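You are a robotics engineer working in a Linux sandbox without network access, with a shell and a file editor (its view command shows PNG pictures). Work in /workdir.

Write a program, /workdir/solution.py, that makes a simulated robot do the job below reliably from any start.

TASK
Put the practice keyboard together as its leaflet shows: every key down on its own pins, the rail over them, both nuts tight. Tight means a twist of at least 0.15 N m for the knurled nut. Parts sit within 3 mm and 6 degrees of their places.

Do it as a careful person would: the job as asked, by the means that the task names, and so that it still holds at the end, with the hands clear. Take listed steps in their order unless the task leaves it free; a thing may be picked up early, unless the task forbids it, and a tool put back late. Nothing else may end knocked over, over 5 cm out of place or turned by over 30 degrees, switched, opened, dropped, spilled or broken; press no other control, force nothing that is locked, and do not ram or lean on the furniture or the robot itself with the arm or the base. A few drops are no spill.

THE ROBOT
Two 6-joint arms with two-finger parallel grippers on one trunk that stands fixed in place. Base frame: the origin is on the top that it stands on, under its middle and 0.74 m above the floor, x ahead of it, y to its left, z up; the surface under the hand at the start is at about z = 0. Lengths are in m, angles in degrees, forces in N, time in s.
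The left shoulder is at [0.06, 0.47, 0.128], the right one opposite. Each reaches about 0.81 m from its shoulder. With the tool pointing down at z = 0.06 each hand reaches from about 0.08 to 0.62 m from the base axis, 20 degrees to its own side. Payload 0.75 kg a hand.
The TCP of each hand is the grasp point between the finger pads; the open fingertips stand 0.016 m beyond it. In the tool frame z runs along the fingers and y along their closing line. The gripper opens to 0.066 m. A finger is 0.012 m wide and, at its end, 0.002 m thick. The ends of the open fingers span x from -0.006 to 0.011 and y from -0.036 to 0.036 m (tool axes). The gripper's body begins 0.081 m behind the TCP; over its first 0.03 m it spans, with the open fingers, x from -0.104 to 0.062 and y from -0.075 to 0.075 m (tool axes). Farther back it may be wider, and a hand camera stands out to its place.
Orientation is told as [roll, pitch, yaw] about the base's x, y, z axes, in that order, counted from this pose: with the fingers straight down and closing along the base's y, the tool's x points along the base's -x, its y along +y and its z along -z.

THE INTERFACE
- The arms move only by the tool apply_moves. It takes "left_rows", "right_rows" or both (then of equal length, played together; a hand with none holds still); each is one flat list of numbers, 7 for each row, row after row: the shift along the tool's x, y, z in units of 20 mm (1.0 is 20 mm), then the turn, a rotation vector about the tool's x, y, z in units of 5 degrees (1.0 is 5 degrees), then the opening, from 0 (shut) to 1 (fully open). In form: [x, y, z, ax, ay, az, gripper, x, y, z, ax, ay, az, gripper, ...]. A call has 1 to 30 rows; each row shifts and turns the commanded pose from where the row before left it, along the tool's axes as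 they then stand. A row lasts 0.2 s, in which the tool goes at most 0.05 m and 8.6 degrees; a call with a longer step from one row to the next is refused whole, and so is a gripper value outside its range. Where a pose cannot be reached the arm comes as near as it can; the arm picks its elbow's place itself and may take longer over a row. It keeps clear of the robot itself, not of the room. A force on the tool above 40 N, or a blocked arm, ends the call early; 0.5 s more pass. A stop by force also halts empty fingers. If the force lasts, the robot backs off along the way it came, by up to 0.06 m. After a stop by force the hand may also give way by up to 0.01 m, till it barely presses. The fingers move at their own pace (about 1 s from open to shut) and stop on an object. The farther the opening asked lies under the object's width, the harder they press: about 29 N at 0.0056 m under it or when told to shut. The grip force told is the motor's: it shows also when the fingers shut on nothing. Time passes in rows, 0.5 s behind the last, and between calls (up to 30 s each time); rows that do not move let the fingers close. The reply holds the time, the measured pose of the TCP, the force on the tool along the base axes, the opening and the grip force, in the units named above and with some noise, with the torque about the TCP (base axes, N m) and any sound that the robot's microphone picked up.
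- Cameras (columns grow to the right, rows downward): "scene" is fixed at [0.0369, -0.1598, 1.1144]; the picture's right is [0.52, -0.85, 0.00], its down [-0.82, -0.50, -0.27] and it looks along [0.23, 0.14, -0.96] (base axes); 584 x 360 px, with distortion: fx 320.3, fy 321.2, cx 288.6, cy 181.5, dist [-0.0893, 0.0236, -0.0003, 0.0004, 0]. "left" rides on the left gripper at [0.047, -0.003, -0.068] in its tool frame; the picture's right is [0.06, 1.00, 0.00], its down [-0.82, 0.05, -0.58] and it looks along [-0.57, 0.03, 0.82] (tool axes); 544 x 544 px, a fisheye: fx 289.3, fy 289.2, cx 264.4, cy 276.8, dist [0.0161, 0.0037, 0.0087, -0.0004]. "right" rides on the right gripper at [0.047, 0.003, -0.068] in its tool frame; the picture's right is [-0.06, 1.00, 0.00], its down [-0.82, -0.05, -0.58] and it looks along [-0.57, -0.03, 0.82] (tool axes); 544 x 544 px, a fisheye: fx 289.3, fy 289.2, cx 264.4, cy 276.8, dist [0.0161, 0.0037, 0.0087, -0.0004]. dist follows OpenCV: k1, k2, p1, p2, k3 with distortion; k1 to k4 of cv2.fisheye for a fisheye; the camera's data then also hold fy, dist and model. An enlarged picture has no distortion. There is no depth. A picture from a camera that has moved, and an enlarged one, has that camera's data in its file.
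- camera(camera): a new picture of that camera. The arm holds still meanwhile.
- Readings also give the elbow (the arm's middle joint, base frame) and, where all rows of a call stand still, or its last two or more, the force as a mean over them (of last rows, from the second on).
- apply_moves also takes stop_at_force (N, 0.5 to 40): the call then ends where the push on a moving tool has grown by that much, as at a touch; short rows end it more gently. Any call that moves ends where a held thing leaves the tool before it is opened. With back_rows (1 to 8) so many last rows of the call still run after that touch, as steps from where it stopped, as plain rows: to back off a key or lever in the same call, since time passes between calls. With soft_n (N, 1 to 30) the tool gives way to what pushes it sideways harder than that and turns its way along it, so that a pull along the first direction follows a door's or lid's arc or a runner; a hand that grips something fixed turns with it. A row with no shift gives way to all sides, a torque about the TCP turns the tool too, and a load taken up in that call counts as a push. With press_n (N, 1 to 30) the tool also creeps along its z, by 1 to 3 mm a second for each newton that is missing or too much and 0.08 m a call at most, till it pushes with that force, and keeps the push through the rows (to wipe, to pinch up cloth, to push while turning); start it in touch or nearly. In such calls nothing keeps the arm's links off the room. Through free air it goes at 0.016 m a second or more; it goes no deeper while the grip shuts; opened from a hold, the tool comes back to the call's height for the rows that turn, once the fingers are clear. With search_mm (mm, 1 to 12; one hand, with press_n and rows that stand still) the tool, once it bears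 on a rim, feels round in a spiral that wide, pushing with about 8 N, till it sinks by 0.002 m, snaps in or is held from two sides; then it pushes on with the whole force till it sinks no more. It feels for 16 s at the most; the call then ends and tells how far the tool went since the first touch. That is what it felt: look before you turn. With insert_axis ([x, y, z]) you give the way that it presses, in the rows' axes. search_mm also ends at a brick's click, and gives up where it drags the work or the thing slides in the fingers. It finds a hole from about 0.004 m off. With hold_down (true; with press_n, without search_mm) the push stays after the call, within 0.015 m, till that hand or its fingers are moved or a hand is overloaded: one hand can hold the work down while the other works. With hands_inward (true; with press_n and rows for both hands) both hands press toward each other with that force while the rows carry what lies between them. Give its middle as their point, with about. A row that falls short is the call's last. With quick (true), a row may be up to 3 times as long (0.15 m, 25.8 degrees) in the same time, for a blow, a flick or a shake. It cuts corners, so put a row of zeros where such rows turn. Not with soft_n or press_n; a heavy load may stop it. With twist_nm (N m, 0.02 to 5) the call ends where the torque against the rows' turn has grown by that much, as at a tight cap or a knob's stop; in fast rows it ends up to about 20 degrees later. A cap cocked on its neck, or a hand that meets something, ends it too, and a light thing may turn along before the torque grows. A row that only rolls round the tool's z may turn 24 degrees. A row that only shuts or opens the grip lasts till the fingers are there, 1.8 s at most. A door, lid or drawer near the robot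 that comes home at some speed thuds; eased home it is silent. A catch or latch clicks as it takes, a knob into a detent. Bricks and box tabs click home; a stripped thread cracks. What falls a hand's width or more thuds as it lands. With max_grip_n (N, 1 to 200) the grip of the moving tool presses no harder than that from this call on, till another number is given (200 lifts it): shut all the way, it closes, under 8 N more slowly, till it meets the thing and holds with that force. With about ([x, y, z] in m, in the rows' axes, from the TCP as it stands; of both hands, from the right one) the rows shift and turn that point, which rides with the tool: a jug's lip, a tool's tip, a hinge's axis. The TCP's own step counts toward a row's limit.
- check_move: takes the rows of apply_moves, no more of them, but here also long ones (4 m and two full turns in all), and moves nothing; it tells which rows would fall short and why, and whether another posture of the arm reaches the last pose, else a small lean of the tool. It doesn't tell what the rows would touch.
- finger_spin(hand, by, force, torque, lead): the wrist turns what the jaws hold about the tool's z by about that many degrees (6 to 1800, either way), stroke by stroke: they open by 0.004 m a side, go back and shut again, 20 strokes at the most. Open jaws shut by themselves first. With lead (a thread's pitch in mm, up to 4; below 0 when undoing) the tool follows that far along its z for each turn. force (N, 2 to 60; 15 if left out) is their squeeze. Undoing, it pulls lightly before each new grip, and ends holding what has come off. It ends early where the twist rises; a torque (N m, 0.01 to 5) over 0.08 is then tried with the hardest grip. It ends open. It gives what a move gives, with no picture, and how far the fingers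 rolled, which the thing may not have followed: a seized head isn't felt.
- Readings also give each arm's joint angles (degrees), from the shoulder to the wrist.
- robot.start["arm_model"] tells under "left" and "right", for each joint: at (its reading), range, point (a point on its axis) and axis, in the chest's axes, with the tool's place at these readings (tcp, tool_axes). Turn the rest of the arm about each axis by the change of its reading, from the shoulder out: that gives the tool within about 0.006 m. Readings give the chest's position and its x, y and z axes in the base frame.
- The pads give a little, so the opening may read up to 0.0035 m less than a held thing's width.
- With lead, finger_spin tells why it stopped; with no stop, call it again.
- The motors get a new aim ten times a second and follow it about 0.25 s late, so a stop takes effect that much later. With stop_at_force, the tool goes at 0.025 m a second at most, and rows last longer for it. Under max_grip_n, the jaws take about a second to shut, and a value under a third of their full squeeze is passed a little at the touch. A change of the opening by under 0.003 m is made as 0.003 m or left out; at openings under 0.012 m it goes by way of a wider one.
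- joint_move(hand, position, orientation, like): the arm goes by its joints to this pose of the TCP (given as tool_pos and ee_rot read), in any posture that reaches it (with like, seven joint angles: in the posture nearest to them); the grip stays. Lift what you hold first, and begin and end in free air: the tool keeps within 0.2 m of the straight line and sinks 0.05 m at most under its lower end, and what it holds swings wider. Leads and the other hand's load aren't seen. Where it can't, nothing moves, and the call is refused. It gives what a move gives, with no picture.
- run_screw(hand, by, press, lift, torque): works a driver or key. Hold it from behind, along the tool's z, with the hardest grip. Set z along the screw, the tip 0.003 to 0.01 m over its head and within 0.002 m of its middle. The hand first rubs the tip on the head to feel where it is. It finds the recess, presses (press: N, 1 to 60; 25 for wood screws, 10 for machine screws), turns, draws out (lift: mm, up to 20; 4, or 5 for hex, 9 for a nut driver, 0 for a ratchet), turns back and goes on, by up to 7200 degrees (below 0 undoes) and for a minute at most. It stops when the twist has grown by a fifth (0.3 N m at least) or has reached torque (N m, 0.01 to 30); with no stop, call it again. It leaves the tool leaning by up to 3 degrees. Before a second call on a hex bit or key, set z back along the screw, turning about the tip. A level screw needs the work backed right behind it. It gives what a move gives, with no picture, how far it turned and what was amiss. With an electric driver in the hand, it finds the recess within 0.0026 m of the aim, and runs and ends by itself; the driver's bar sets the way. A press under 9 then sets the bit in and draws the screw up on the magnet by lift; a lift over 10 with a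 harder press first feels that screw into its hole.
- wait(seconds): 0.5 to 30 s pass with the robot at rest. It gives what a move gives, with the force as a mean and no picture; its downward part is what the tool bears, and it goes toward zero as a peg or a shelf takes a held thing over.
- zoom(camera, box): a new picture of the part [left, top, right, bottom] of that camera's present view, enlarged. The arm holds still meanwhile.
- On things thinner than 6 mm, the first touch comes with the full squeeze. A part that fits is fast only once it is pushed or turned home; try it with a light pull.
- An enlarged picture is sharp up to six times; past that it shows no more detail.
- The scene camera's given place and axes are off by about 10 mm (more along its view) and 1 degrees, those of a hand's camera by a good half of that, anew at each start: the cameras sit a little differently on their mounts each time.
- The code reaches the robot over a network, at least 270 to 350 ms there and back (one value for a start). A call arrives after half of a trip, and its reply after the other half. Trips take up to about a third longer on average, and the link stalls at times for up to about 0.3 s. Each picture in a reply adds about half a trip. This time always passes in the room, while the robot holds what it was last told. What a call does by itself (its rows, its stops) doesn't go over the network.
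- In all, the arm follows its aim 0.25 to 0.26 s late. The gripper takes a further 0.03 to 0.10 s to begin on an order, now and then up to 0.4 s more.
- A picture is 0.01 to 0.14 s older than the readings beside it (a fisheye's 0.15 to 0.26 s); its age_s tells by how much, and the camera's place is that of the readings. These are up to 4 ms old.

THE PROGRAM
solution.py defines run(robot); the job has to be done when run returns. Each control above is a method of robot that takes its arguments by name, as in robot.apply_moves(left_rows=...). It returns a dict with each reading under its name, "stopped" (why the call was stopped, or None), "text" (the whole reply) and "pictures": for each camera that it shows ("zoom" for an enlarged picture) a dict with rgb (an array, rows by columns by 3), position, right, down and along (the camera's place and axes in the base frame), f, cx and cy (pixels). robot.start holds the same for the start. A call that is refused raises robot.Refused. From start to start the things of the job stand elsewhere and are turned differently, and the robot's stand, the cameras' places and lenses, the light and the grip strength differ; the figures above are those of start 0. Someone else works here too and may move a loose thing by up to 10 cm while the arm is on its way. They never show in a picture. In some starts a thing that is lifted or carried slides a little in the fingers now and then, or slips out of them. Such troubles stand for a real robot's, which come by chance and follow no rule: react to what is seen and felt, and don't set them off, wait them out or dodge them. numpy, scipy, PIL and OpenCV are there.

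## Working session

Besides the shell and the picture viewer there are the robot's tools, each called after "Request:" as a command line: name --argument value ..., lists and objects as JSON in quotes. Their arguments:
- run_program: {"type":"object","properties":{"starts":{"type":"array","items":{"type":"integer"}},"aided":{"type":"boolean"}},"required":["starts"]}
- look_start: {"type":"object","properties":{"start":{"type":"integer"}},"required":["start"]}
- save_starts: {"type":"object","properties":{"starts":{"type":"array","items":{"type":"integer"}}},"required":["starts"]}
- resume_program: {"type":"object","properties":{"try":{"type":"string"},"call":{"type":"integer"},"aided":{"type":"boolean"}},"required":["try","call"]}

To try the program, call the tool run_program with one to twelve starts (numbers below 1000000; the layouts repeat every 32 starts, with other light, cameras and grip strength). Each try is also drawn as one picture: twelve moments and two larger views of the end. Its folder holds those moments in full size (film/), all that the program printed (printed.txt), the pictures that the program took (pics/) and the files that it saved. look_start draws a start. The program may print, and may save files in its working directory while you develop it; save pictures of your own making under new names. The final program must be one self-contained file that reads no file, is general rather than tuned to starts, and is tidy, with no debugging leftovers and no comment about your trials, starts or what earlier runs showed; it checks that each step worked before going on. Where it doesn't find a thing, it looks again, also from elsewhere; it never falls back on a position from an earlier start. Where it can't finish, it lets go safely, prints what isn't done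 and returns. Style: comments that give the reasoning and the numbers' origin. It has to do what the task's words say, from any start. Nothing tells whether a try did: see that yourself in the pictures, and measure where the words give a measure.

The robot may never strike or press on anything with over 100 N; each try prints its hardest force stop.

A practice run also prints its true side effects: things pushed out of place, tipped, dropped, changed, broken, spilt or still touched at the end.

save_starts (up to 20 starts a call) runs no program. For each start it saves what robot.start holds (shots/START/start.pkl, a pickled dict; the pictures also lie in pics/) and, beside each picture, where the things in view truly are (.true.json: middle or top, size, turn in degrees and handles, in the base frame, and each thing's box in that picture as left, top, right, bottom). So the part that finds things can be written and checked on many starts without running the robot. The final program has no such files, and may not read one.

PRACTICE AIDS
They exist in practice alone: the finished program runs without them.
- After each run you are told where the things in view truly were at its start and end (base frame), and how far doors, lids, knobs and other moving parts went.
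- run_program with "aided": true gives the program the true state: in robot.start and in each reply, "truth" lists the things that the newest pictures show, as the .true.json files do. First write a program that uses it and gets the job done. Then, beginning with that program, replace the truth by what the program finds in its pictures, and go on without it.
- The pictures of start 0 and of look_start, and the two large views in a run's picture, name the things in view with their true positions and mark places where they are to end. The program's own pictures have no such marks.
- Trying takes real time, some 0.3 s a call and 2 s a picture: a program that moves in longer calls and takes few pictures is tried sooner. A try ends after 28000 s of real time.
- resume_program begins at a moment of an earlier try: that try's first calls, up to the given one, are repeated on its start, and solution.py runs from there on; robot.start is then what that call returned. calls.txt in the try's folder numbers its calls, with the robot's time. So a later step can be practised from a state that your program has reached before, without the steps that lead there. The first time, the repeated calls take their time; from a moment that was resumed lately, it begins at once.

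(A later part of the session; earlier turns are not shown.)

```bash
cd /workdir; cat src/6_room* src/7_plan*
```

```text
# ---------------------------------------------------------------- where the hands may go

# The hand's outline in the tool's frame, measured in the other hand's pictures: the fingers' cross-sections as
# (z, x from, x to, thickness), then corners of the fingers' rail, the camera, the bracket behind, and the wrist.
FINGER = [(16, -6, 6, 2), (8, -6, 8, 5.5), (0, -8, 10, 9), (-10, -10, 14, 13), (-20, -13, 18, 17), (-30, -17, 21, 20),
          (-40, -22, 24, 22), (-55, -30, 30, 22)]
BODY = np.array([(x, y, z) for xs, half, zs in (((-25, 25), 76, (-75, -103)), ((62,), 22, (-66, -95)),
                                                ((-118, -60), 30, (-94, -140)), ((-40, 40), 40, (-225,)))
                 for x in xs for y in np.linspace(-half, half, 5) for z in zs])
CARD_LEAN, CARD_TOP = 0.3, 340.     # the leaflets lean back by 20 degrees; 0.3 leaves a reserve


def hand_points(opening):
    return np.r_[BODY, [(x, s * (opening / 2 + y), z) for z, *xs, thick in FINGER
                        for x in xs for y in (0, thick) for s in (-1, 1)]]


def reachable(arm, T):
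    """Within the joints' ranges, and with the elbow bent enough to leave room for lag and corrections."""
    q = arm.joints_for(T)
    return (q > [-125, -50, 30, -80, 15, -170]).all() and (q < [125, 66, 150, 80, 121, 170]).all()


def card_feet(image):
    """Points along the lower edges of the standing leaflets: long straight steps from table to a deep pale area."""
    pale = np.interp(tint(image)[..., :2].mean(2), (0.2, 0.45), (0, 1))

    def band(near, far):
        return np.mean([np.roll(pale, -k, 0) for k in range(int(near / CELL), int(far / CELL))], 0)

    # Drawings darken up to 60 % of a leaflet's face. Each cell of a run has to earn 0.35, so a run ends with its edge.
    far_side = (GRID[:, 0, 0] >= 400) & (GRID[:, 0, 0] <= 640)
    edge = (np.minimum(band(0, 10), 2.5 * band(30, 110)) - band(-10, 0) - 0.35)[far_side]
    edge[[0, -1]] = -1
    rows, columns = np.indices(edge.shape)
    lines = np.vstack([np.rint(rows + slope * (columns - columns.mean())).clip(0, len(edge) - 1).astype(np.int16)
                       for slope in np.arange(-0.1, 0.1, 0.005)])
    feet = np.zeros((0, 2))
    for _ in range(6):
        sums = np.cumsum(edge[lines, columns[0]], 1)
        gain = sums - np.minimum.accumulate(sums, 1)
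        line, last = np.unravel_index(gain.argmax(), gain.shape)
        if gain[line, last] > 20:
            run = np.linspace(sums[line, :last].argmin(), last, 70).astype(int)
            feet = np.r_[feet, GRID[far_side][lines[line, run], run]]
            edge[:, run[0]:last + 1] = -1
    return feet


def clearances(points, feet):
    """How far each point is from the leaflets, the robot's mast and the feet of its arms."""
    mast = np.hypot(points[:, 0], points[:, 1]) - np.where(points[:, 2] < 90, 50, 30)
    stands = np.hypot(points[:, 0] - SHOULDER['left'][0], abs(points[:, 1]) - SHOULDER['left'][1]) - 90
    ahead = feet[:, 0] + CARD_LEAN * points[:, 2:] - points[:, :1]
    cards = np.hypot(np.maximum(ahead, 0), points[:, 1:2] - feet[:, 1]).min(1, initial=np.inf)
    return np.min([mast, stands, np.where(points[:, 2] < CARD_TOP, cards, np.inf)], 0)


def clearance(points, feet):
    return clearances(points, feet).min()


def viewpoints(arm, target, feet, low, high, seed=0):
    """Up to 100 safe tool poses that look down on a point, with the camera between low and high of it."""
    random, poses = np.random.default_rng(seed), []
    for _ in range(3000):
        x, y, z = away = random.uniform(low, high)
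        T = tool_pose(target + away, np.arctan2(-y, -x) / RAD, -np.arctan2(np.hypot(x, y), z) / RAD)
        # Tipped by 10 degrees, the camera has the point well clear of the fingers.
        T = T @ turn('z', random.uniform(-180, 180)) @ turn('y', 10) @ shift(*-MOUNT[arm.side][:3, 3])
        if np.hypot(x, y) < 1.2 * z and reachable(arm, T) and reachable(arm, T @ shift(z=15)) and T[2, 3] > 140 and T[0, 3] > 100 \
                and clearance(moved(T, hand_points(WIDE)), feet) > 50:
            poses.append(T)
            if len(poses) == 100:
                break
    return poses


def bed_viewpoints(arm, bed, feet, count):
    """Tool poses that look at the bed and, taken together, tell the most about the arm's errors."""
    poses, jacobians = viewpoints(arm, bed[:3, 3], feet, (-220, -450, 190), (120, 450, 380)), []
    for q in map(arm.joints_for, poses):
        seen = inv(arm.true_camera(q, arm.errors)) @ bed
        J = np.array([gap(bed, arm.true_camera(q, arm.errors + e) @ seen) for e in np.diag(ERROR_SPREAD)]).T
        # A fit is good to about 0.5 mm and 0.2 degrees from 250 mm away, and worse from farther.
        noise = np.repeat([0.5, 0.2], 3) * (np.linalg.norm(seen[:3, 3]) / 250)**1.5
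        jacobians.append(np.c_[J, 50 * np.eye(6)[:, [0, 1, 5]]] / noise[:, None])
    information, chosen = np.eye(18), []
    for _ in range(min(count, len(poses))):
        best = np.argmax([np.linalg.slogdet(information + J.T @ J)[1] for J in jacobians])
        J = jacobians.pop(best)
        information += J.T @ J
        chosen.append(poses.pop(best))
    return sorted(chosen, key=lambda T: arm.joints_for(T)[5])


# ---------------------------------------------------------------- planning

CARRY = 125.        # the TCP's height on the way: a held part then passes about 35 above the studs
LAY_BY = 3.         # the cost of laying a part down on the way; a grasp that leans by 20 degrees costs 1
TIP = 16.           # the fingertips stand this far beyond the TCP
NUT_WIDTH = 23.5    # as the pads read it: they sink into the knurl
GAP = 7.            # room between each open finger and the part; the hand lands within 2 or 3 mm of its aim


class Part:
    def __init__(self, kind):
        self.kind, self.shape = kind, SHAPES[kind]
        self.pose = None        # None while it has to be looked for
        self.seat = None        # its pose in the bed's frame once it is in place
        self.fresh = False      # whether it has only just been found

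    def at_rest(self):
        """Its pose laid exactly on the table, unless it is too far from that to be lying there."""
        lie = self.shape.lie(roll_of(self.pose))
        T = self.pose @ inv(lie)
        return levelled(T) @ lie if T[2, 3] < 7 and T[2, 2] > np.cos(4 * RAD) else self.pose

    def spine(self):
        return moved(self.pose, self.shape.middle + np.linspace(-0.5, 0.5, 25)[:, None] * self.shape.size * [0, 1, 0])


class Grasp:
    """A way to hold a part. Only a fine one shows the camera enough, and leaves room, to fit the part to the bed."""

    def __init__(self, lie, tips, width, cost, yaw, pitch=0, roll=0, room=GAP):
        self.lie, self.y, self.width, self.opening = lie, tips[1], width, width + 2 * room
        self.pose = turn('y', -lie) @ tool_pose(tips, yaw, pitch, roll) @ shift(z=-TIP)
        self.fine = lie == cost == roll == 0 and abs(pitch) <= 20
        self.lean = np.hypot(pitch, roll)
        self.cost = cost + (pitch / 20)**2 + (roll / 10)**2 + 0.3 * (yaw < 0) + (GAP - room)
        self.outline = hand_points(self.opening)
        # Once lifted, a part turns flat against the pads.
        self.lifted = Grasp(lie, tips, width, cost, yaw, pitch) if roll else self


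def nut_grasps(lie):
    """A tipped nut gets a quarter turn about the line between the pads: taken leaning one way, set down the other.

    The hand can lean by 40 degrees toward its bracket and by 50 toward its camera before either meets the table.
    """
    x, z, yaws = {0: (0, 4, range(0, 360, 30)), 180: (0, -10, range(0, 360, 30)), 90: (9, -2, (0, 180))}[lie]
    found = [Grasp(lie, (x, 0, z), NUT_WIDTH, 12 * (lie > 0), yaw, pitch) for pitch in (0, -20, 20, -30, 30) for yaw in yaws]
    for yaw, (side, pitch) in product(yaws if lie == 180 else [0] * (lie == 90), ((0, 40), (180, -50))):
        # The fingertips end 2.5 mm past the nut's axis, and their lower corner stays 2 mm over the table.
        tips = moved(turn('z', yaw), (-2.5, 0, -7.5)) if lie == 180 else np.array([7, 0, -2.5])
        found.insert(0, grasp := Grasp(lie, tips, NUT_WIDTH, -(pitch / 20)**2, yaw + side, pitch))
        after = moved(turn('y', -90), (-2.5, 0, -7.5) if lie == 180 else tips)
        grasp.lifted = Grasp(lie - 90, after, NUT_WIDTH, 0, side, pitch - 90 * np.sign(pitch))
    return found


@lru_cache(None)
def grasps(kind, lie):
    """All grasps for a kind of part, from places along it given as (fingertips' x, y and z, width, cost)."""
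    if kind == 'nut':
        return nut_grasps(lie)
    width, height = {'rail': (22, 12), 'sharp': (11.5, 18)}.get(kind) or (TAIL_WIDTH[kind], 18)
    side = round(np.sin(lie * RAD))
    floor = {0: 0, 180: -height}.get(lie, -width / 2)
    if lie == 180:
        places = [(0, y, -10, width, cost) for y, cost in ((15, 1), (60, 2), (35, 2), (88, 6))]
    elif lie:
        places = [(side * height / 2, y, 3.5 - width / 2, height, cost) for y, cost in ((30, 0), (10, 1), (60, 1), (88, 6))]
        places.append((side * 14, -48, -2, 28, 6) if kind == 'sharp' else (side * height / 2, -85, 3.5 - width / 2, height, 6))
    elif kind == 'rail':
        places = [(0, y, 3.5, width, abs(y) / 40) for y in (0, -30, 30, -60, 60, -90, 90)]
    elif kind == 'sharp':
        places = [(0, -20, 20, 10, 0), (0, -48, 18, 10, 4), (0, 15, 8, width, 1), (0, 45, 8, width, 2), (0, 88, 6, width, 6)]
    else:
        # Beside the F and the high C there is no gap for a finger, so they are held higher up.
        places = [(0, -18, 11 if kind in ('green', 'pink') else 8, width, 0), (0, -48, 8, width, 2), (0, 20, 8, width, 1),
                  (0, 50, 8, width, 3), (0, 88, 6, width, 8)]
    if kind in NOTES and not side:
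        places.append((np.cos(lie * RAD) * (HEAD_X[kind] - PIN_X[kind]), -95, floor + 6, 22.4, 8))
    found = []
    for (x, y, z, across, cost), yaw, pitch, roll in product(places, (90, -90), (0, -10, 10, -20, 20, -30, 30, -40, 40),
                                                             (0, -12, 12, -24, 24)):
        # A leaning hand's lowest corner stays 2 mm over the table, and its higher finger must still get 3.5 mm of the side.
        tip, cant = abs(np.sin(pitch * RAD)), abs(np.sin(roll * RAD))
        if 2 + (across + GAP) * cant < (width if side else height) - 3.5:
            tips = x, y, max(z, floor + 2 + 6 * tip + (across / 2 + GAP) * cant)
            found += [Grasp(lie, tips, across, cost, yaw, pitch, roll, room)
                      for room in (GAP, GAP / 2)[:1 + (roll == 0 and pitch in (0, -20, 20))]]
    return sorted(found, key=lambda grasp: grasp.cost)


def raised(T):
    """The tool's pose lifted to where it, and what it holds, passes over everything but the leaflets."""
    return shift(z=max(0, CARRY - T[2, 3])) @ T


def ranked(options):
    return sorted((option for option in options if option[0] < np.inf), key=lambda option: option[0])


class Table:
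    """What stands where, and which moves that allows."""

    def __init__(self, arms, kinds):
        self.arms, self.parts = arms, [Part(kind) for kind in kinds]
        self.bed, self.feet = None, np.zeros((0, 2))

    def other(self, arm):
        return self.arms[arm is self.arms[0]]

    def loose(self):
        return [part for part in self.parts if part.pose is not None and part.seat is None]

    def scene(self, without=None):
        return [(BED, self.bed)] + [(part.shape, part.pose) for part in self.parts
                                    if part is not without and part.pose is not None]

    def room(self, points, without=None):
        """How far each point is from the nearest thing."""
        return np.min([shape.distance(moved(inv(T), points))
                       for shape, T in self.scene(without) + [(PIN_ROWS, self.bed)]], axis=0)

    def effort(self, arm, part, pose, grasp, on_bed=False):
        """The cost of having the hand on a part at that pose: tight room and a stretched arm count. inf: can't."""
        T = pose @ grasp.pose
        stretch = np.linalg.norm(moved(raised(T), [0, 0, -HAND]) - SHOULDER[arm.side])
        if stretch > 600 or not (reachable(arm, T) and reachable(arm, raised(T))):
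            return np.inf
        points = moved(T, grasp.outline)
        room = min(clearance(points, self.feet) - 10, points[:len(BODY), 2].min() - 5)
        if not on_bed:
            room = self.room(points[points[:, 2] < STUD_TOP + 10], part).min(initial=room)
        return np.inf if room < 1.5 or points[:, 2].min() < -2 else max(0, stretch - 570) / 15 + max(0, 7 - room)**2 / 8

    def on_pin(self, part):
        off = gap(self.bed @ shift(0, PIN_Y, KEY_SEAT), part.pose)
        return part.kind in KEYS and abs(off[[1, 5]]).max() < 4 and abs(off[0]) < 100 and -5 < off[2] < 18 and not roll_of(part.pose)

    def on_bed(self, part):
        return BED.distance(moved(inv(self.bed), part.spine() * [1, 1, 0])).min() < 2

    def covered(self, part):
        above = part.spine()[:, None] + [(0, 0, 14), (0, 0, 24), (0, 0, 34)]
        return any(other.shape.distance(moved(inv(other.pose), above)).min() < 2 for other in self.loose() if other is not part)

    def takes(self, part):
        """(cost, arm, grasp) for all ways to pick a part up, the cheapest first. None while another lies on it."""
        if self.covered(part):
            return []
        on_pins = self.on_pin(part)
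        return ranked((grasp.cost + self.effort(arm, part, part.pose, grasp, on_pins and grasp.fine), arm, grasp)
                      for arm in self.arms for grasp in grasps(part.kind, roll_of(part.pose)))

    def free_places(self, part):
        """(cost, pose) for places near the middle where a part could lie well clear of everything else."""
        x, y, yaw = np.random.default_rng(0).uniform((60, -330, 0), (520, 330, 360), (6000, 3)).T
        poses = np.array([flat(*place) for place in zip(x, y, yaw)])
        low, high = part.shape.bounds
        spine = np.array([((low[0] + high[0]) / 2, y, 5) for y in np.linspace(low[1], high[1], 12)])
        points = np.array([moved(T, spine) for T in poses])
        room = self.room(points, part).min(1) - (high[0] - low[0]) / 2
        return [(max(0, 22 - r) / 6, T) for T, P, r in zip(poses, points, room)
                if r > 10 and clearance(P, self.feet) > 25]

    def route(self, part, seats):
        """(cost, arm, grasp, seat, lay-by) for an upright part's next move.

        It goes to one of the seats, or else to a place on the table from where a better grasp can get it there.
        """
        def cheapest(options, pose, limit, lifted=False):
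            best = np.inf, None, None, None
            for cost, arm, grasp, *seat in options:
                if cost >= min(limit, best[0]):
                    break
                cost += self.effort(arm, part, pose, grasp.lifted if lifted else grasp, on_pins and pose is part.pose)
                if cost < min(limit, best[0]):
                    best = cost, arm, grasp, seat[0] if seat else None
            return best

        takes, on_pins = self.takes(part)[:60], self.on_pin(part)
        # A leaning hand has to swing round with a nut, where an upright one only rolls its wrist.
        swing = 0.25 * (part.kind == 'nut')
        puts = ranked((grasp.cost + swing * grasp.lean + self.effort(arm, part, self.bed @ seat, grasp, True), arm, grasp, seat)
                      for seat in seats for arm in self.arms for grasp in grasps(part.kind, 0) if grasp.fine)
        best = *cheapest(puts if takes else [], part.pose, np.inf), None
        if takes and puts and best[0] > LAY_BY:
            # Where one lay-by won't do, any place that a plain grasp reaches is a start.
            plain = [(3 * LAY_BY + puts[0][0], arm, grasp) for arm in self.arms for grasp in grasps(part.kind, 0)[:2]]
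            for cost, pose in self.free_places(part):
                cost += LAY_BY
                cost += min(cheapest(puts, pose, best[0] - cost - takes[0][0])[0],
                            cheapest(plain, pose, best[0] - cost - takes[0][0])[0] + abs(pose[1, 3]) / 100)
                if cost < best[0]:
                    first, arm, grasp, _ = cheapest(takes, pose, best[0] - cost, True)
                    if arm:
                        best = first + cost, arm, grasp, None, pose
        return best

    def meeting(self, giver, part, grasp):
        """A pose in the air, and the other hand's grasp, to take over a tipped part by its neighbouring faces.

        The hands lean 45 degrees each toward their own sides, which keeps their bodies apart; the fingers
        cross, so they stay 45 mm from each other along the part.
        """
        lie = 90 if grasp.lie == 180 else 0
        between = {90: 45, 180: 135, 270: 315}[grasp.lie]
        for second in grasps(part.kind, lie):
            if grasp.lean <= 20 and second.lean == 0 and abs(second.y - grasp.y) >= 45:
                for yaw in (90, -90):
                    pose = flat(280, 0, yaw, CARRY + 15) @ turn('y', between)
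                    if (pose @ grasp.pose)[1, 2] * SIGN[giver.side] < 0 and reachable(giver, pose @ grasp.pose) \
                            and reachable(self.other(giver), pose @ second.pose):
                        return pose, second
        return None

    def stroke(self, arm, stud, pose):
        """The longest clockwise run of tool poses about a stud that starts from this pose at some yaw."""
        best, run = [], []
        for yaw in range(720, 0, -7):
            T = turn('z', yaw) @ pose
            U = shift(*stud) @ T
            free = (reachable(arm, U) and reachable(arm, shift(z=25) @ U) and abs(arm.joints_for(U)[5]) < 160
                    and clearance(moved(U, hand_points(WIDE)), self.feet) > 10)
            run = run + [T] if free else []
            best = max(best, run, key=len)
        return best
```

```bash
cd /workdir; sed -n 1,340p src/8_job*
```

```text
# ---------------------------------------------------------------- looking

# The survey's lanes, as distances from the middle. The second set lies between the first.
LANES = (560, 330, 100), (660, 445, 215, 40)


class Lookout(Table):
    """Moves the hands about and keeps what is known of the table up to date."""

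    def travel(self, arm, T, load=np.zeros((0, 3))):
        """Up, across and down to T. Where the straight way passes a leaflet or the mast, it bends round them."""
        def inward(U):
            return shift(np.clip(U[0, 3], 240, 300) - U[0, 3]) @ U

        def room(path):
            return min(clearance(moved(arm.true_tool(q, arm.errors), outline), self.feet) for q in path)

        if arm.adrift:
            arm.lift(max(10, CARRY - arm.tool[2, 3]))
        outline = np.r_[hand_points(arm.opening), load]
        start, end = raised(arm.tool), raised(T)
        ways = []
        for stops in ([], [inward(end)], [inward(start)], [inward(start), inward(end)]):
            path = [arm.q]
            for U in [start, *stops, end]:
                if reachable(arm, U):
                    path += arm.line(path[-1], U)
            ways.append((min(room(path), 30) - 2 * len(stops), path[1:]))
        arm.go(T, 20, max(ways, key=lambda way: way[0])[1])

    def park(self, arm):
        """Ahead of its own shoulder a hand is out of the other's way."""
        T = tool_pose((280, 470 * SIGN[arm.side], 200))
        if np.linalg.norm(T[:3, 3] - arm.tool[:3, 3]) > 30:
            self.travel(arm, T)

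    def survey(self, lanes):
        """Pictures of the whole table. The scene camera is too coarse for the parts, and the arms are in its way."""
        views = []
        for arm in self.arms:
            self.park(self.other(arm))
            arm.opening = WIDE
            for i, y in enumerate(lanes):
                for x, pitch in ((200, 30), (290, 10), (390, -15))[::(-1)**i]:
                    T = tool_pose((x, SIGN[arm.side] * y, 230), 0, pitch)
                    if reachable(arm, T) and clearance(moved(T, hand_points(WIDE)), self.feet) > 20:
                        self.travel(arm, T)
                        views.append(arm.look())
        return views

    def prepare(self):
        """Finds the bed, calibrates both arms on it, and finds the parts."""
        for lanes in LANES:
            views = self.survey(lanes)
            self.feet = card_feet(mosaic(views, 0))
            found = matches(mosaic(views, 15), BED)
            if found and found[0][0] > 0.5:
                break
        else:
            raise Trouble('the key bed is not to be seen')
        self.bed, close_ups, sightings = found[0][1], [], []
        for arm in self.arms[::-1]:
            self.park(self.other(arm))
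            for T in bed_viewpoints(arm, self.bed, self.feet, 9):
                self.travel(arm, T)
                close_ups.append(view := arm.look())
                # Until a few sightings have told an arm's errors, the bed may show centimetres from where it should.
                rough = sum(seen[0].arm is arm for seen in sightings) < 3 and matches(mosaic([view], 15), BED)
                guess = rough[0][1] if rough and rough[0][0] > 0.6 else self.bed
                T, quality, information, _ = fit([view], BED, guess, (20, 20, 20, 5, 5, 5), (), (20, 10, 5, 2.5, 1.2))
                if quality > 0.35:
                    sightings.append((view, inv(view.pose) @ T, information))
                    self.bed = calibrate(sightings, self.bed)
        # With the errors known, each picture is fitted again from a close guess.
        for _ in range(2):
            fits = [(view, *fit([view.renewed()], BED, self.bed, (4, 4, 4, 1, 1, 1), (), (4, 2, 1.2))) for view in close_ups]
            sightings = [(view, inv(view.pose) @ T, H) for view, T, quality, H, _ in fits if quality > 0.35]
            if any(sum(seen[0].arm is arm for seen in sightings) < 4 for arm in self.arms):
                raise Trouble('too few good pictures of the bed to calibrate the arms')
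            self.bed = calibrate(sightings, self.bed)
        print('cal', len(sightings), np.std([gap(self.bed, v.renewed().pose @ seen) for v, seen, H in sightings], 0), self.bed[:2, 3], yaw_of(self.bed))  # DBG
        views = [view.renewed() for view in views]
        self.search(views)
        image = mosaic(views, 0)
        erase(image, self.scene())      # a key before a pale background would pass for a leaflet's foot
        self.feet = card_feet(image)

    def missing(self, kinds=SHAPES):
        return [part for part in self.parts if part.kind in kinds and part.pose is None]

    def claim(self, kind, T, fresh=False):
        """Gives a missing part of this kind that pose, unless something known is there. True if it did."""
        for part in self.missing([kind]):
            if min(shape.distance(moved(inv(U) @ T, part.shape.middle)) for shape, U in self.scene()) > 3:
                part.pose, part.fresh = T, fresh
                part.pose = part.at_rest()
                print('  found', kind, T[:3, 3], round(yaw_of(T)), roll_of(T), 'tilt %.0f' % np.degrees(np.arccos(T[2, 2].clip(-1, 1))), err(part))  # DBG
                return True
        return False

    def search(self, views):
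        """Looks for the missing parts among what stands upright on the table."""
        image = mosaic(views, 14)
        for family in (NOTES, ['sharp'], ['rail'], ['nut']):
            kinds = [part.kind for part in self.missing(family)]
            if not kinds:
                continue
            scene, found = self.scene(), []
            erase(image, scene)
            shape = SHAPES[kinds[0]] if len(set(kinds)) == 1 else ANY_WHITE
            guesses = matches(image, shape, len(kinds) + 4, 360 if family == ['nut'] else 4)
            if family[0] in KEYS:   # a key's two ends look much alike in a mosaic
                guesses += [(match, end_for_end(shape, T)) for match, T in guesses]
            for match, T in guesses:
                near = best_views(views, shape, T, 2)
                T, quality, *_ = fit(near, shape, T, (6, 8, 1.5, 0.5, 0.5, 3), scene, (10, 5, 2.5, 1.2))
                for kind in set(kinds) if quality > 0.2 else ():
                    U, quality, *_ = fit(near[:1], SHAPES[kind], T, (3, 3, 1.5, 0.5, 0.5, 1.5), scene, (6, 2.5, 1.2))
                    # Another kit with look-alikes lies at the table's end, so what is nearer the bed is likelier.
                    score = quality + match - np.linalg.norm((U - self.bed)[:2, 3]) / 1000
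                    if quality > (0.8 if kind == 'nut' else 0.4):
                        found.append((-score - (dot_likeness(near, kind, U) if kind in NOTES else 0), kind, U))
            for _, kind, T in ranked(found):
                self.claim(kind, levelled(T))

    def candidates(self, views, kind, place, reach):
        """(cost, kind, pose) for the ways in which a part that has fallen or been moved may lie near a place."""
        def allowed(points):
            return (np.linalg.norm((points - place)[:, :2], axis=1) < reach) & (clearances(points, self.feet) > 5)

        shape, scene, guesses = SHAPES[kind], self.scene(), []
        for axis in axes(views, scene, shape, allowed, 3 + reach // 100 * (kind == 'nut')):
            turns = product((0, 180), range(0, 360, 30))
            if kind == 'nut':
                axis, turns = shift(*axis[:3, 3]), [(0, 0), (0, 180), *product(range(0, 360, 30), [90])]
            for yaw, roll in turns:
                # The axis runs through the stick, or through the bright top of a nut.
                T = axis @ turn('z', yaw) @ shift(z=-6 * (kind == 'nut')) @ turn('y', roll) @ shift(0, -shape.middle[1], -8)
                guesses.append((T, False))
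                if roll % 90 == 0 and axis[2, 3] < 24:
                    guesses.append((levelled(T @ turn('y', -roll)) @ shape.lie(roll), True))
        for T, lying in guesses:
            near = best_views(views, shape, T, 3)
            spread = (6, 8, 2, 0.5, 0.5, 3) if lying else (6, 8, 6, 3, 10, 3)
            T, quality, _, count = fit(near, shape, T, spread, scene, (10, 5, 2.5, 1.2))
            dot = dot_likeness(near, kind, T) if kind in NOTES else 0.7
            # The more edge points a pose accounts for the better; a quarter of them are found by chance.
            worth = (quality - 0.25) * count
            if quality > 0.45 and worth > 100:
                yield -worth * (1 + 0.15 * lying) * (0.5 + dot), kind, T

    def hunt(self, views, place, reach):
        """Looks for the missing parts however they lie. The surest is taken first, as it may hide the others."""
        while any(self.claim(kind, T, True) for _, kind, T in ranked(
                found for kind in {part.kind for part in self.missing()} for found in self.candidates(views, kind, place, reach))):
            pass

    def review(self, place, attempt, earlier=()):
        """Looks at a place from three sides. Parts that aren't where they were are hunted for. Returns the views."""
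        arm = min(self.arms, key=lambda arm: np.linalg.norm(place - SHOULDER[arm.side]))
        self.park(self.other(arm))
        arm.opening = WIDE
        poses = viewpoints(arm, place * [1, 1, 0], self.feet, (-220, -180, 200), (120, 180, 300), attempt)
        views, doubtful = [], []
        for _ in range(3 if poses else 0):
            self.travel(arm, max(poses, key=lambda T: min((np.linalg.norm((T - view.tool)[:3, 3]) for view in views),
                                                          default=-np.linalg.norm(T[:2, 3] - place[:2]))))
            views.append(arm.look())
        if views and np.linalg.norm((self.bed[:3, 3] - place)[:2]) < 200:
            self.sight_bed(best_views(views, BED, self.bed, 1)[0])
        for part in self.loose() if views else ():
            if np.linalg.norm((part.spine() - place)[:, :2], axis=1).min() < 150:
                T, quality, *_ = fit(best_views(views, part.shape, part.pose, 2), part.shape, part.pose,
                                     (3, 3, 2, 1, 1, 1.5), self.scene(part), (6, 2.5, 1.2))
                print('  review', part.kind, '%.2f' % quality, gap(part.pose, T))  # DBG
                part.pose = T if quality > 0.55 else None
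                doubtful += [(part.kind, T)] * (0.35 < quality <= 0.55)
        self.hunt([*earlier, *views], place, 250)
        for kind, T in doubtful:
            self.claim(kind, T)
        return views

    def sight(self, view, part, across, along, least):
        """Corrects a part's pose, given how far it may be off. Returns the share of its edges that show."""
        guess = part.at_rest()
        tilt = (3, 1.5, 4) if guess is part.pose else (1, 0.4, 0.4)
        T, quality, *_ = fit([view], part.shape, guess, (across, along, *tilt, across / 2),
                             self.scene(part), np.geomspace(1.5 * across, 1.2, 4))
        print('  sight', view.n, '%.2f' % quality, gap(part.pose, T), '%.2f' % dot_likeness([view], part.kind, T) if part.kind in NOTES else '')  # DBG
        view.log['fits'].append((part.kind, T))  # DBG
        if quality < least or part.kind in NOTES and dot_likeness([view], part.kind, T) < 0.1:
            part.pose = None
            raise Trouble('it is not where it was')
        part.pose = T
        return quality

    def sight_bed(self, view, guess=None):
        """The pose of the bed, with all that is in place on it, as this picture shows it.

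        Close to the hand that is truer than any pose kept from elsewhere, as the arm's errors are in both alike.
        """
        shape = Shape(BED.parts + [piece for part in self.parts if part.seat is not None
                                   for piece in part.shape.parts_at(part.seat)], step=4)
        others = [(part.shape, part.pose) for part in self.loose()]

        def attempt(guess, spread, reaches=(4, 2, 1.2)):
            return fit([view], shape, guess, [spread, spread, *min(spread, 2.5) * np.array([0.6, 0.12, 0.12]), spread / 4],
                       others, reaches)[:2]

        fits = [attempt(self.bed, 2.5) if guess is None else attempt(guess, 0.8)]
        # The bed is loose. Where it fits poorly, it may have slid, or have been moved.
        if fits[0][1] < 0.45:
            fits.append(attempt(self.bed, 12, (16, 8, 4, 2, 1.2)))
        if max(quality for _, quality in fits) < 0.3:
            fits += [attempt(T, 12, (16, 8, 4, 2, 1.2)) for _, T in matches(mosaic([view], 25), shape)]
        T, quality = max(fits, key=lambda found: found[1] + 0.05 * (found is fits[0]))
        print('  bed', view.n, ['%.2f' % q for _, q in fits], gap(self.bed, T))  # DBG
        view.log['fits'].append(('bed', T))  # DBG
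        if quality < 0.22:
            raise Trouble('the bed is not to be made out')
        self.bed = levelled(T)
        for part in self.parts:
            if part.seat is not None:
                part.pose = self.bed @ part.seat
        return T


# ---------------------------------------------------------------- handling

class Hold:
    """A hand and the part that it deals with. pose is the part's in the tool's frame, while the fingers have it."""

    def __init__(self, table, arm, part, grasp):
        self.table, self.arm, self.part, self.grasp = table, arm, part, grasp
        self.pose = self.bed = self.aim = None

    def close(self):
        """Grips the part where the hand stands, and checks the width between the pads."""
        arm, part, grasp = self.arm, self.part, self.grasp
        x, y, z = (inv(arm.tool) @ part.pose @ grasp.pose)[:3, 3]
        print('  down %.1f %.1f %.1f' % (x, y, z))  # DBG
        if max(abs(x), abs(y), abs(z)) > 4.5:
            raise Trouble('the hand did not get to it')
        arm.grip(0)
        print('  width %.1f' % arm.width, grasp.width)  # DBG
        # The pads give, so the opening reads up to 3.5 mm less than the width.
        if not -3.6 < arm.width - grasp.width < 1.8:
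            part.pose = None
            raise Trouble(f'the fingers closed to {arm.width:.0f} mm')
        self.pose = shift(x, 0, z) @ inv(grasp.lifted.pose)

    def pick(self):
        table, arm, part, grasp = self.table, self.arm, self.part, self.grasp
        table.park(table.other(arm))
        arm.opening = WIDE

        def approach(height):
            """The hand comes down within the slit between its fingers."""
            T = part.pose @ grasp.pose
            return shift(*height * ([0, 0, 1] - T[2, 1] * T[:3, 1])) @ T

        # Only its ends tell where the rail is along its length, and only from here do both of them show.
        both_ends = part.kind == 'rail' and reachable(arm, raised(approach(75) @ shift(40)))
        table.travel(arm, raised(approach(75) @ shift(40)) if both_ends else approach(75))
        # Two parallel edges give any key about 0.45 where another one lies, and a round knob passes for 0.8 of a nut.
        least = 0.3 if part.fresh else {'nut': 0.8, 'rail': 0.35}.get(part.kind, 0.52)
        quality = table.sight(arm.look(), part, *(4, 4) if part.fresh else (8, 8), least)
        arm.opening, part.fresh = grasp.opening, False
        arm.go(approach(24), 20)
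        table.sight(arm.look(), part, 3, 0.5 if both_ends else 3, quality * (0.4 if part.kind == 'rail' else 0.65))
        arm.settle(approach(20), 1.5 if part.kind == 'nut' or grasp.opening < grasp.width + 2 * GAP else 3)
        arm.go(approach(0), 7)
        self.close()
        arm.lift(45)
        self.look()

    def look(self):
        """Finds the part's pose in the hand, where it may have slid along the pads or pivoted between them."""
        part, view = self.part, self.arm.look()
        if self.arm.width < 5:
            raise Trouble('it slipped out')
        spread = {'nut': (1.5, 1.5, 1.5, 1, 1, 0.1), 'rail': (1, 0.3, 0.7, 3, 0.5, 0.5)}.get(part.kind, (1, 3, 2, 3, 0.5, 0.5))
        fits = []
        for pivots in ((0,), (-10, 10), (-20, 20, -32, 32)):
            fits += [fit([view], part.shape, view.tool @ shift(z=TIP / 2) @ turn('y', pivot) @ shift(z=-TIP / 2) @ self.pose,
                         spread, self.table.scene(part), (6, 2.5, 1.2)) for pivot in pivots]
            T, quality, *_ = max(fits, key=lambda found: found[1] + 0.04 if found is fits[0] else found[1] * (found[1] > 0.5))
            if quality > (0.85 if len(fits) == 1 else 0.5):
                break
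        print('  held', view.n, '%.2f' % quality, len(fits), gap(view.tool @ self.pose, T))  # DBG
        view.log['fits'].append((part.kind, T))  # DBG
        part.pose = T if quality > 0.25 else view.tool @ self.pose
        self.pose = inv(view.tool) @ part.pose
        return view

    def carry(self, pose):
        self.table.travel(self.arm, pose @ inv(self.pose), moved(self.pose, self.part.shape.points[::10]))

    def release(self, room):
        self.part.pose, self.pose = self.arm.tool @ self.pose, None
        self.arm.grip(self.grasp.width + 2 * room)
        self.arm.lift(50)

    def lay_down(self, pose=None):
        """Lays the part down, at the best free place unless one is given."""
        table, arm, part, grasp = self.table, self.arm, self.part, self.grasp.lifted
        if pose is None:
            lie = part.shape.lie(grasp.lie)
            places = ranked((cost + np.linalg.norm((T - table.bed)[:2, 3]) / 100 + table.effort(arm, part, T @ lie, grasp), T @ lie)
                            for cost, T in table.free_places(part))
            if not places:
                raise Trouble('there is no room to lay it down')
            # It has to be easy to take up again, too.
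            pose = min(places[:150], key=lambda place: place[0] + min(
                table.effort(hand, part, place[1], again) for hand in table.arms for again in grasps(part.kind, grasp.lie)[:2]))[1]
        self.carry(shift(z=25) @ pose)
        self.look()
        arm.go(pose @ inv(self.pose), 7)
        self.release(5)
        part.pose = part.at_rest()

    def hand_over(self, pose, second):
        """Has the other hand take the part in the air with a second grasp, and go on with it."""
        table, part, giver, taker = self.table, self.part, self.arm, self.table.other(self.arm)
        self.carry(pose)
        self.look()
        taker.opening = second.width + 4 * GAP
        table.travel(taker, part.pose @ second.pose @ shift(z=-70))
        for back, spread in ((30, 6), (0, 2)):
            view = taker.look()
            T, quality, *_ = fit([view], part.shape, part.pose, (spread, spread, 2, 1, 1, 1),
                                table.scene(part) + [(fingers(giver.width), giver.tool)], (8, 3, 1.2))
            print('  taker', view.n, '%.2f' % quality, gap(part.pose, T))  # DBG
            view.log['fits'].append((part.kind, T))  # DBG
            # Against the light it may hardly show. The giver's reckoning is then good to 5 mm, which will do.
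            if quality > 0.4:
                part.pose = T
            taker.go(part.pose @ second.pose @ shift(z=-back), 10)
```

```bash
cd /workdir; sed -n 341,700p src/8_job*
```

```text
        taken = Hold(table, taker, part, second)
        try:
            taken.close()
        except Trouble:
            taker.grip(second.width + 4 * GAP)
            taker.go(taker.tool @ shift(z=-70))
            raise
        self.arm, self.grasp, self.pose = taker, second, taken.pose
        giver.grip(giver.width + 4 * GAP)
        giver.go(giver.tool @ shift(z=-70), 15)
        table.park(giver)
        self.look()

    def above(self, height, x=0., y=0.):
        """The tool's pose that has the part so high over its aim on the bed."""
        return self.bed @ shift(x, y, height) @ self.aim @ inv(self.pose)

    def place(self):
        return (inv(self.bed) @ self.arm.tool @ self.pose)[:3, 3] - self.aim[:3, 3]

    def fit_on(self, seat):
        """Lowers the part over its pins or studs, steering by pictures that show both it and the bed."""
        table, arm, part, above = self.table, self.arm, self.part, self.above
        key = part.kind in KEYS
        entry = (PIN_TOP if key else STUD_TOP) - seat[2, 3]
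        # Below the first height, and within that tilt, the part is surely on. It is let go at the second height.
        # The F and the high C slide down the last stretch by themselves, as the fingers don't fit beside them.
        deep, tilt, lowest = {'rail': (11, 3, 0), 'nut': (10.5, 15, 5), 'green': (15, 3, 9),
                              'pink': (15, 3, 9)}.get(part.kind, (15, 3, 1))
        # A sharp's front pin is kept out of the way, by tipping its front up, until the balance pin is in.
        self.bed, self.aim = table.bed, seat @ turn('x', 2 * (part.kind == 'sharp'))
        # From a little in front, the part hides less of the bed.
        overview = shift(*-25 * self.bed[:3, 1]) @ raised(above(0))
        self.carry((overview if reachable(arm, overview) else raised(above(0))) @ self.pose)
        self.bed, binds = table.sight_bed(self.look()), False
        for attempt in range(6):
            if not reachable(arm, above(0)) or abs(gap(self.grasp.pose, inv(self.pose))[4]) > 15:
                raise Trouble('it has turned too far in the fingers')
            if not binds:
                arm.go(above(entry + 7), 15, arm.line(arm.q, raised(above(0))) * (attempt == 0))
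                self.bed = table.sight_bed(self.look(), self.bed)
                arm.settle(above(entry + 6))
                print('  settled', self.place(), tr(arm, part))  # DBG
                arm.go(above(max(lowest, entry - (6 if part.kind == 'rail' else 12))), 4, free=False)
            if binds or part.kind == 'rail' or part.kind == 'nut' and attempt > 1:
                self.rub(entry, deep - 2, 2 if key else 7)
            if part.kind == 'nut':
                # Turning eases it onto the stud, and makes the thread take before the fingers let go.
                print('  pushed', self.place())  # DBG
                stud = moved(self.bed, seat[:3, 3])
                with suppress(Trouble):
                    arm.trace([shift(*stud) @ T for T in table.stroke(arm, stud, self.grasp.pose)] or [arm.tool])
            self.bed = table.sight_bed(self.look(), self.bed)
            off = gap(self.bed @ self.aim, part.pose)
            print('  off', off, arm.reply[arm.side + '_force'], tr(arm, part))  # DBG
            level = (self.bed @ self.aim)[:3, 2] @ part.pose[:3, 2] > np.cos(tilt * RAD)
            if level and off[2] < deep and np.hypot(*off[:2]) < 6:
                break
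            binds = key and level and off[2] < entry - 2 and not binds
            print('  RETRY', binds)  # DBG
            if not binds:
                arm.lift(entry + 10 - self.place()[2], 5)
        else:
            raise Trouble('it does not go on')
        if part.kind != 'nut':
            arm.go(above(lowest, *(0, 0) if key else self.place()[:2]), 4, free=False)
        self.release(3 if key else 6)

    def rub(self, entry, deep, most):
        """Presses the part lightly on the pins or studs and moves it in widening circles until it is so deep."""
        arm, centre, level, circles = self.arm, np.zeros(2), entry, 0
        while circles < most and (place := self.place())[2] > deep:
            if place[2] < level - 2.5:
                centre, level, circles = place[:2], place[2], 0
                arm.go(self.above(max(level - 7, 0), *centre), 3, free=False)
            else:
                # Holes are 0.8 mm wider than the studs all round, so that much between circles can't miss them.
                angles = 2 * np.pi * (circles + np.arange(1, 13) / 12)
                points = centre + (1.2 + 0.8 * angles / (2 * np.pi))[:, None] * np.c_[np.cos(angles), np.sin(angles)]
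                height = max(min(place[2], entry) - 5, 0)
                arm.follow([arm.joints_for(self.above(height, *point)) for point in points], free=False)
                circles += 1
            print('   rub', circles, self.place(), self.arm.reply[self.arm.side + '_force'])  # DBG

    def jiggle(self, seat):
        """A key on its balance pin may ride on the front pin. Shut fingertips rub it sideways there till it drops."""
        arm, tips = self.arm, moved(self.grasp.pose, [0, 0, TIP])
        T = self.table.bed @ seat @ shift(*((0, -45, self.part.shape.bounds[1, 2] - 1) - tips))
        arm.opening = 0
        arm.settle(T @ shift(z=18) @ self.grasp.pose)
        arm.go(T @ self.grasp.pose, 5, free=False)
        arm.trace([T @ shift(x) @ self.grasp.pose for x in (0, 1, 2, 0, -1, -2, 0, 2, 3.5, 0, -2, -3.5, 0)])
        arm.lift(20)
        arm.opening = self.grasp.width + 2 * GAP
        arm.go(self.table.bed @ seat @ shift(z=50) @ self.grasp.pose)


# ---------------------------------------------------------------- the job

# The leaflet's order, each step with the poses in the bed's frame that will do.
STEPS = ([(note, [shift(PIN_X[note], PIN_Y, KEY_SEAT)]) for note in NOTES]
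         + [('sharp', [shift(x, PIN_Y, KEY_SEAT)]) for x in SHARP_X]
         + [('rail', [flat(0, STUD_Y, yaw, POST_TOP) for yaw in (90, -90)])]
         + [('nut', [flat(x, STUD_Y, yaw, POST_TOP + 12) for yaw in range(0, 360, 30)]) for x in (-STUD_X, STUD_X)])
TIGHT = 0.28        # N m as read: the 0.15 asked for, and up to 0.13 that is only the joints' friction


class Job(Lookout):

    def __init__(self, robot):
        super().__init__([Arm(robot, side) for side in SIGN], [kind for kind, _ in STEPS])
        self.hold = None        # the move under way
        self.troubles = 0

    def install(self, kind, seats):
        """Gets a part of this kind to one of the seats, and a nut tight."""
        limit = self.troubles + 7
        for _ in range(16):
            try:
                if self.hold:
                    self.recover()
                if self.advance(kind, seats):
                    return
            except (Trouble, self.arms[0].robot.Refused) as trouble:
                print(f'{kind}: {trouble}')
                self.troubles += 1
                if self.troubles == limit:
                    break
        raise Trouble('too many tries')

    def advance(self, kind, seats):
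        """Makes the next move toward a step. True if the step is done."""
        def candidates():
            return [part for part in self.loose() if part.kind == kind]

        if not candidates():
            self.search(views := self.survey(LANES[(self.troubles + 1) % 2]))
            self.hunt(views, np.array([200, 0, 0]), 750)
        if not candidates():
            raise Trouble('it is not to be found')
        for part in candidates():
            seat = min(seats, key=lambda seat: abs(gap(self.bed @ seat, part.pose)[5]))
            if self.sits(part, self.bed @ seat):
                if kind == 'nut':
                    self.tighten(part, seat)
                part.seat, part.pose = seat, self.bed @ seat
                return True
        # What has fallen on the bed is in the way, so it comes first.
        parts = [part for part in self.loose() if self.on_bed(part)] or candidates()
        routes = ranked((*self.route(part, seats), part) for part in parts if part.kind == kind and roll_of(part.pose) == 0)
        if not routes:
            self.set_free(parts[0])
            return False
        _, arm, grasp, seat, lay_by, part = routes[0]
        print(part.kind, arm.side, gs(grasp), 'goal' if lay_by is None else (lay_by[:2, 3], round(yaw_of(lay_by))), 't', arm.reply['t'])  # DBG
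        self.hold = Hold(self, arm, part, grasp)
        self.hold.pick()
        if seat is None:
            self.hold.lay_down(lay_by)
        else:
            if kind == 'nut':
                # A nut fits any way round, so the hand comes as it should stand for its first turn.
                stud = moved(self.bed, seat[:3, 3])
                for T in self.stroke(arm, stud, grasp.pose)[:1]:
                    seat = inv(self.bed) @ shift(*stud) @ T @ inv(grasp.pose)
            self.hold.fit_on(seat)
            if not self.check(arm, part, seat) and kind in KEYS and self.on_pin(part):
                print('  JIGGLE')  # DBG
                self.hold.jiggle(seat)
                self.check(arm, part, seat)
            if not self.sits(part, self.bed @ seat):
                raise Trouble('it does not sit right')
        self.hold = None
        return False

    def sits(self, part, pose):
        """Height tells best: what is off its pins or studs lies higher. A nut that is only started stands 8 higher."""
        off = gap(pose, part.pose)
        if part.kind == 'nut':
            return np.hypot(*off[:2]) < 4.5 and abs(off[2] - 3) < 8
        front = moved(inv(pose) @ part.pose, [0, -80, 0])[2] if part.kind in NOTES else 0
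        return abs(off[:3]).max() < 4.5 and max(off[2], front) < 3 and abs(off[3:]).max() < 2.5

    def check(self, arm, part, seat):
        """Sees where a part that was let go has come to rest on the bed. True if it sits."""
        view = arm.look()
        part.pose = self.bed @ seat @ shift(z=5 * (part.kind == 'nut'))
        bed = self.sight_bed(view)
        guess = bed @ inv(self.bed) @ part.pose
        T, quality, *_ = fit([view], part.shape, guess, (1.5, 1, 2, 2, 1, 1), self.scene(part), (4, 2, 1.2))
        view.log['fits'].append((part.kind, T))  # DBG
        print('  SEATED', view.n, '%.2f' % quality, gap(bed @ seat, T), tr(arm, part))  # DBG
        part.pose = self.bed @ inv(bed) @ T
        if quality < 0.35:
            raise Trouble('it does not show in its place')
        return self.sits(part, self.bed @ seat)

    def set_free(self, part):
        """Lays a part at a free place, a quarter turn nearer to upright. If it can't be taken, a neighbour goes first."""
        apart = ranked((other.shape.distance(moved(inv(other.pose), part.spine())).min(), other) for other in self.loose())
        options = ((other, self.takes(other)) for other in [part] + [other for room, other in apart if room < 35 and other is not part])
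        chosen, takes = next((option for option in options if option[1]), (None, None))
        if chosen is None:
            part.pose = None
            raise Trouble('no hand gets to it')
        meetings = ((arm, grasp, self.meeting(arm, chosen, grasp)) for _, arm, grasp in takes if grasp.lie and chosen.kind != 'nut')
        arm, grasp, meeting = next((found for found in meetings if found[2]), (*takes[0][1:], None))
        print('FREE', chosen.kind, arm.side, grasp.lie, gs(grasp), grasp.opening - grasp.width, meeting is not None)  # DBG
        self.hold = Hold(self, arm, chosen, grasp)
        self.hold.pick()
        if meeting:
            self.hold.hand_over(*meeting)
        self.hold.lay_down()
        self.hold = None
        if grasp.lie:
            # Which end and which face is which may have been mistaken while it lay tipped.
            place, chosen.pose = moved(chosen.pose, chosen.shape.middle), None
            self.review(place, self.troubles)

    def let_go(self):
        """Lays down what the hand still has, and takes the hand out of the way."""
        arm, part = self.hold.arm, self.hold.part
        arm.play([arm.command])
        if self.hold.pose is not None and arm.width > 5:
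            self.park(self.other(arm))
            self.hold.lay_down()
        else:
            if self.hold.pose is not None:
                part.pose = self.hold.pose = None
            arm.grip(min(WIDE, max(arm.opening, arm.width + 8)))
            arm.lift(max(10, CARRY - arm.tool[2, 3]))

    def recover(self):
        """Frees the hand, and looks at where the part is or was lost. If it isn't there, it may be on the bed."""
        part = self.hold.part
        self.let_go()
        place = self.hold.arm.tool[:3, 3] if part.pose is None else moved(part.pose, part.shape.middle)
        self.hold = None
        views = self.review(place, self.troubles)
        if part.pose is None:
            self.review(self.bed[:3, 3], self.troubles + 100, views)

    def tighten(self, part, seat):
        """Screws a nut down, stroke by stroke, until it stands a twist of more than is asked for."""
        def over(T, height=0):
            return shift(*moved(self.bed, seat[:3, 3] + (0, 0, height))) @ T

        # The fingertips stay 6 mm above the rail, where they have the nut both at its highest and at its lowest.
        leaning = [(pitch, tool_pose((0, 0, 6), 0, pitch) @ shift(z=-TIP)) for pitch in (0, -10, 10, -20, 20, -30, 30)]
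        _, arm, turns = max(((len(turns) / (10 + abs(pitch)), arm, turns) for arm in self.arms for pitch, pose in leaning
                             if len(turns := self.stroke(arm, over(np.eye(4))[:3, 3], pose)) > 3),
                            key=lambda way: way[0], default=(0, None, None))
        if arm is None:
            raise Trouble('no hand can turn it')
        print('tighten', arm.side, len(turns), turns[0][2, 2], 't', arm.reply['t'])  # DBG
        self.hold = Hold(self, arm, part, None)
        self.park(self.other(arm))
        arm.opening = opening = NUT_WIDTH + 2 * GAP
        self.travel(arm, over(turns[0], 25))
        resists, misses = False, 0
        # The thread has six turns; twice that, and some more grips for the tightening, must do.
        for _ in range(4400 // (7 * len(turns)) + 8):
            self.sight_bed(arm.look())
            arm.settle(over(turns[0]), 1.5)
            if (high := (arm.tool - over(turns[0]))[2, 3]) > 1.5:
                arm.trace([over(turns[0], height) for height in (high, high / 2, 0)])
            arm.grip(0)
            print('   grip %.1f' % arm.width, gap(over(turns[0]), arm.tool)[:3], tr(arm, part))  # DBG
            twist = 0
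            try:
                if arm.width < 20:
                    misses += 1
                elif resists:
                    twist = self.twist(arm)
                    resists = twist > 0.12
                else:
                    arm.trace([over(T) for T in turns], twist_nm=0.12)
            except Trouble:
                resists = True
            print('   stroke', arm.reply['t'], 'q6 %.0f' % arm.q[5], arm.reply['stopped'], arm.reply[arm.side + '_ft_torque'], gap(over(np.eye(4)), shift(*moved(arm.tool, [0, 0, TIP])))[:3], tr(arm, part))  # DBG
            arm.grip(opening)
            if twist > TIGHT:
                arm.lift(50)
                self.check(arm, part, seat)
                self.hold = None
                return
            if misses == 3:
                break
            if arm.adrift:
                arm.lift(25)
            now = np.argmin([np.linalg.norm(gap(over(T), arm.tool)[3:]) for T in turns])
            arm.trace([over(T) for T in turns[now::-3] + turns[:1]])
        raise Trouble('it does not come tight')

    def twist(self, arm):
        """Rolls the wrist on in small steps. Returns the twist that the nut stood at two of them, in N m."""
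        readings, start = [0.], arm.tool[:3, 3]
        for _ in range(12):
            arm.play([arm.command + [0, 0, 0, 0, 0, 2]])
            readings.append(-np.dot(arm.reply[arm.side + '_ft_torque'], arm.tool[:3, 2]))
            # Past 0.35 N m the pads begin to roll off the nut.
            if sorted(readings)[-2] > 0.35 or np.linalg.norm(arm.tool[:3, 3] - start) > 3:
                break
        print('   twist', np.array(readings))  # DBG
        return sorted(readings)[-2]


def run(robot):
    job, done = Job(robot), 0
    try:
        job.prepare()
        for kind, seats in STEPS:
            job.install(kind, seats)
            done += 1
        print('The keyboard is together and both nuts are tight.')
    except (Trouble, robot.Refused) as trouble:
        print(f'Stopped: {trouble}. Not done:', ', '.join(kind for kind, _ in STEPS[done:]))
    for _ in range(3):
        try:
            if job.hold:
                job.let_go()
                job.hold = None
            for arm in job.arms:
                job.park(arm)
            return
        except (Trouble, robot.Refused) as trouble:
            print(f'While taking the hands away: {trouble}')
```

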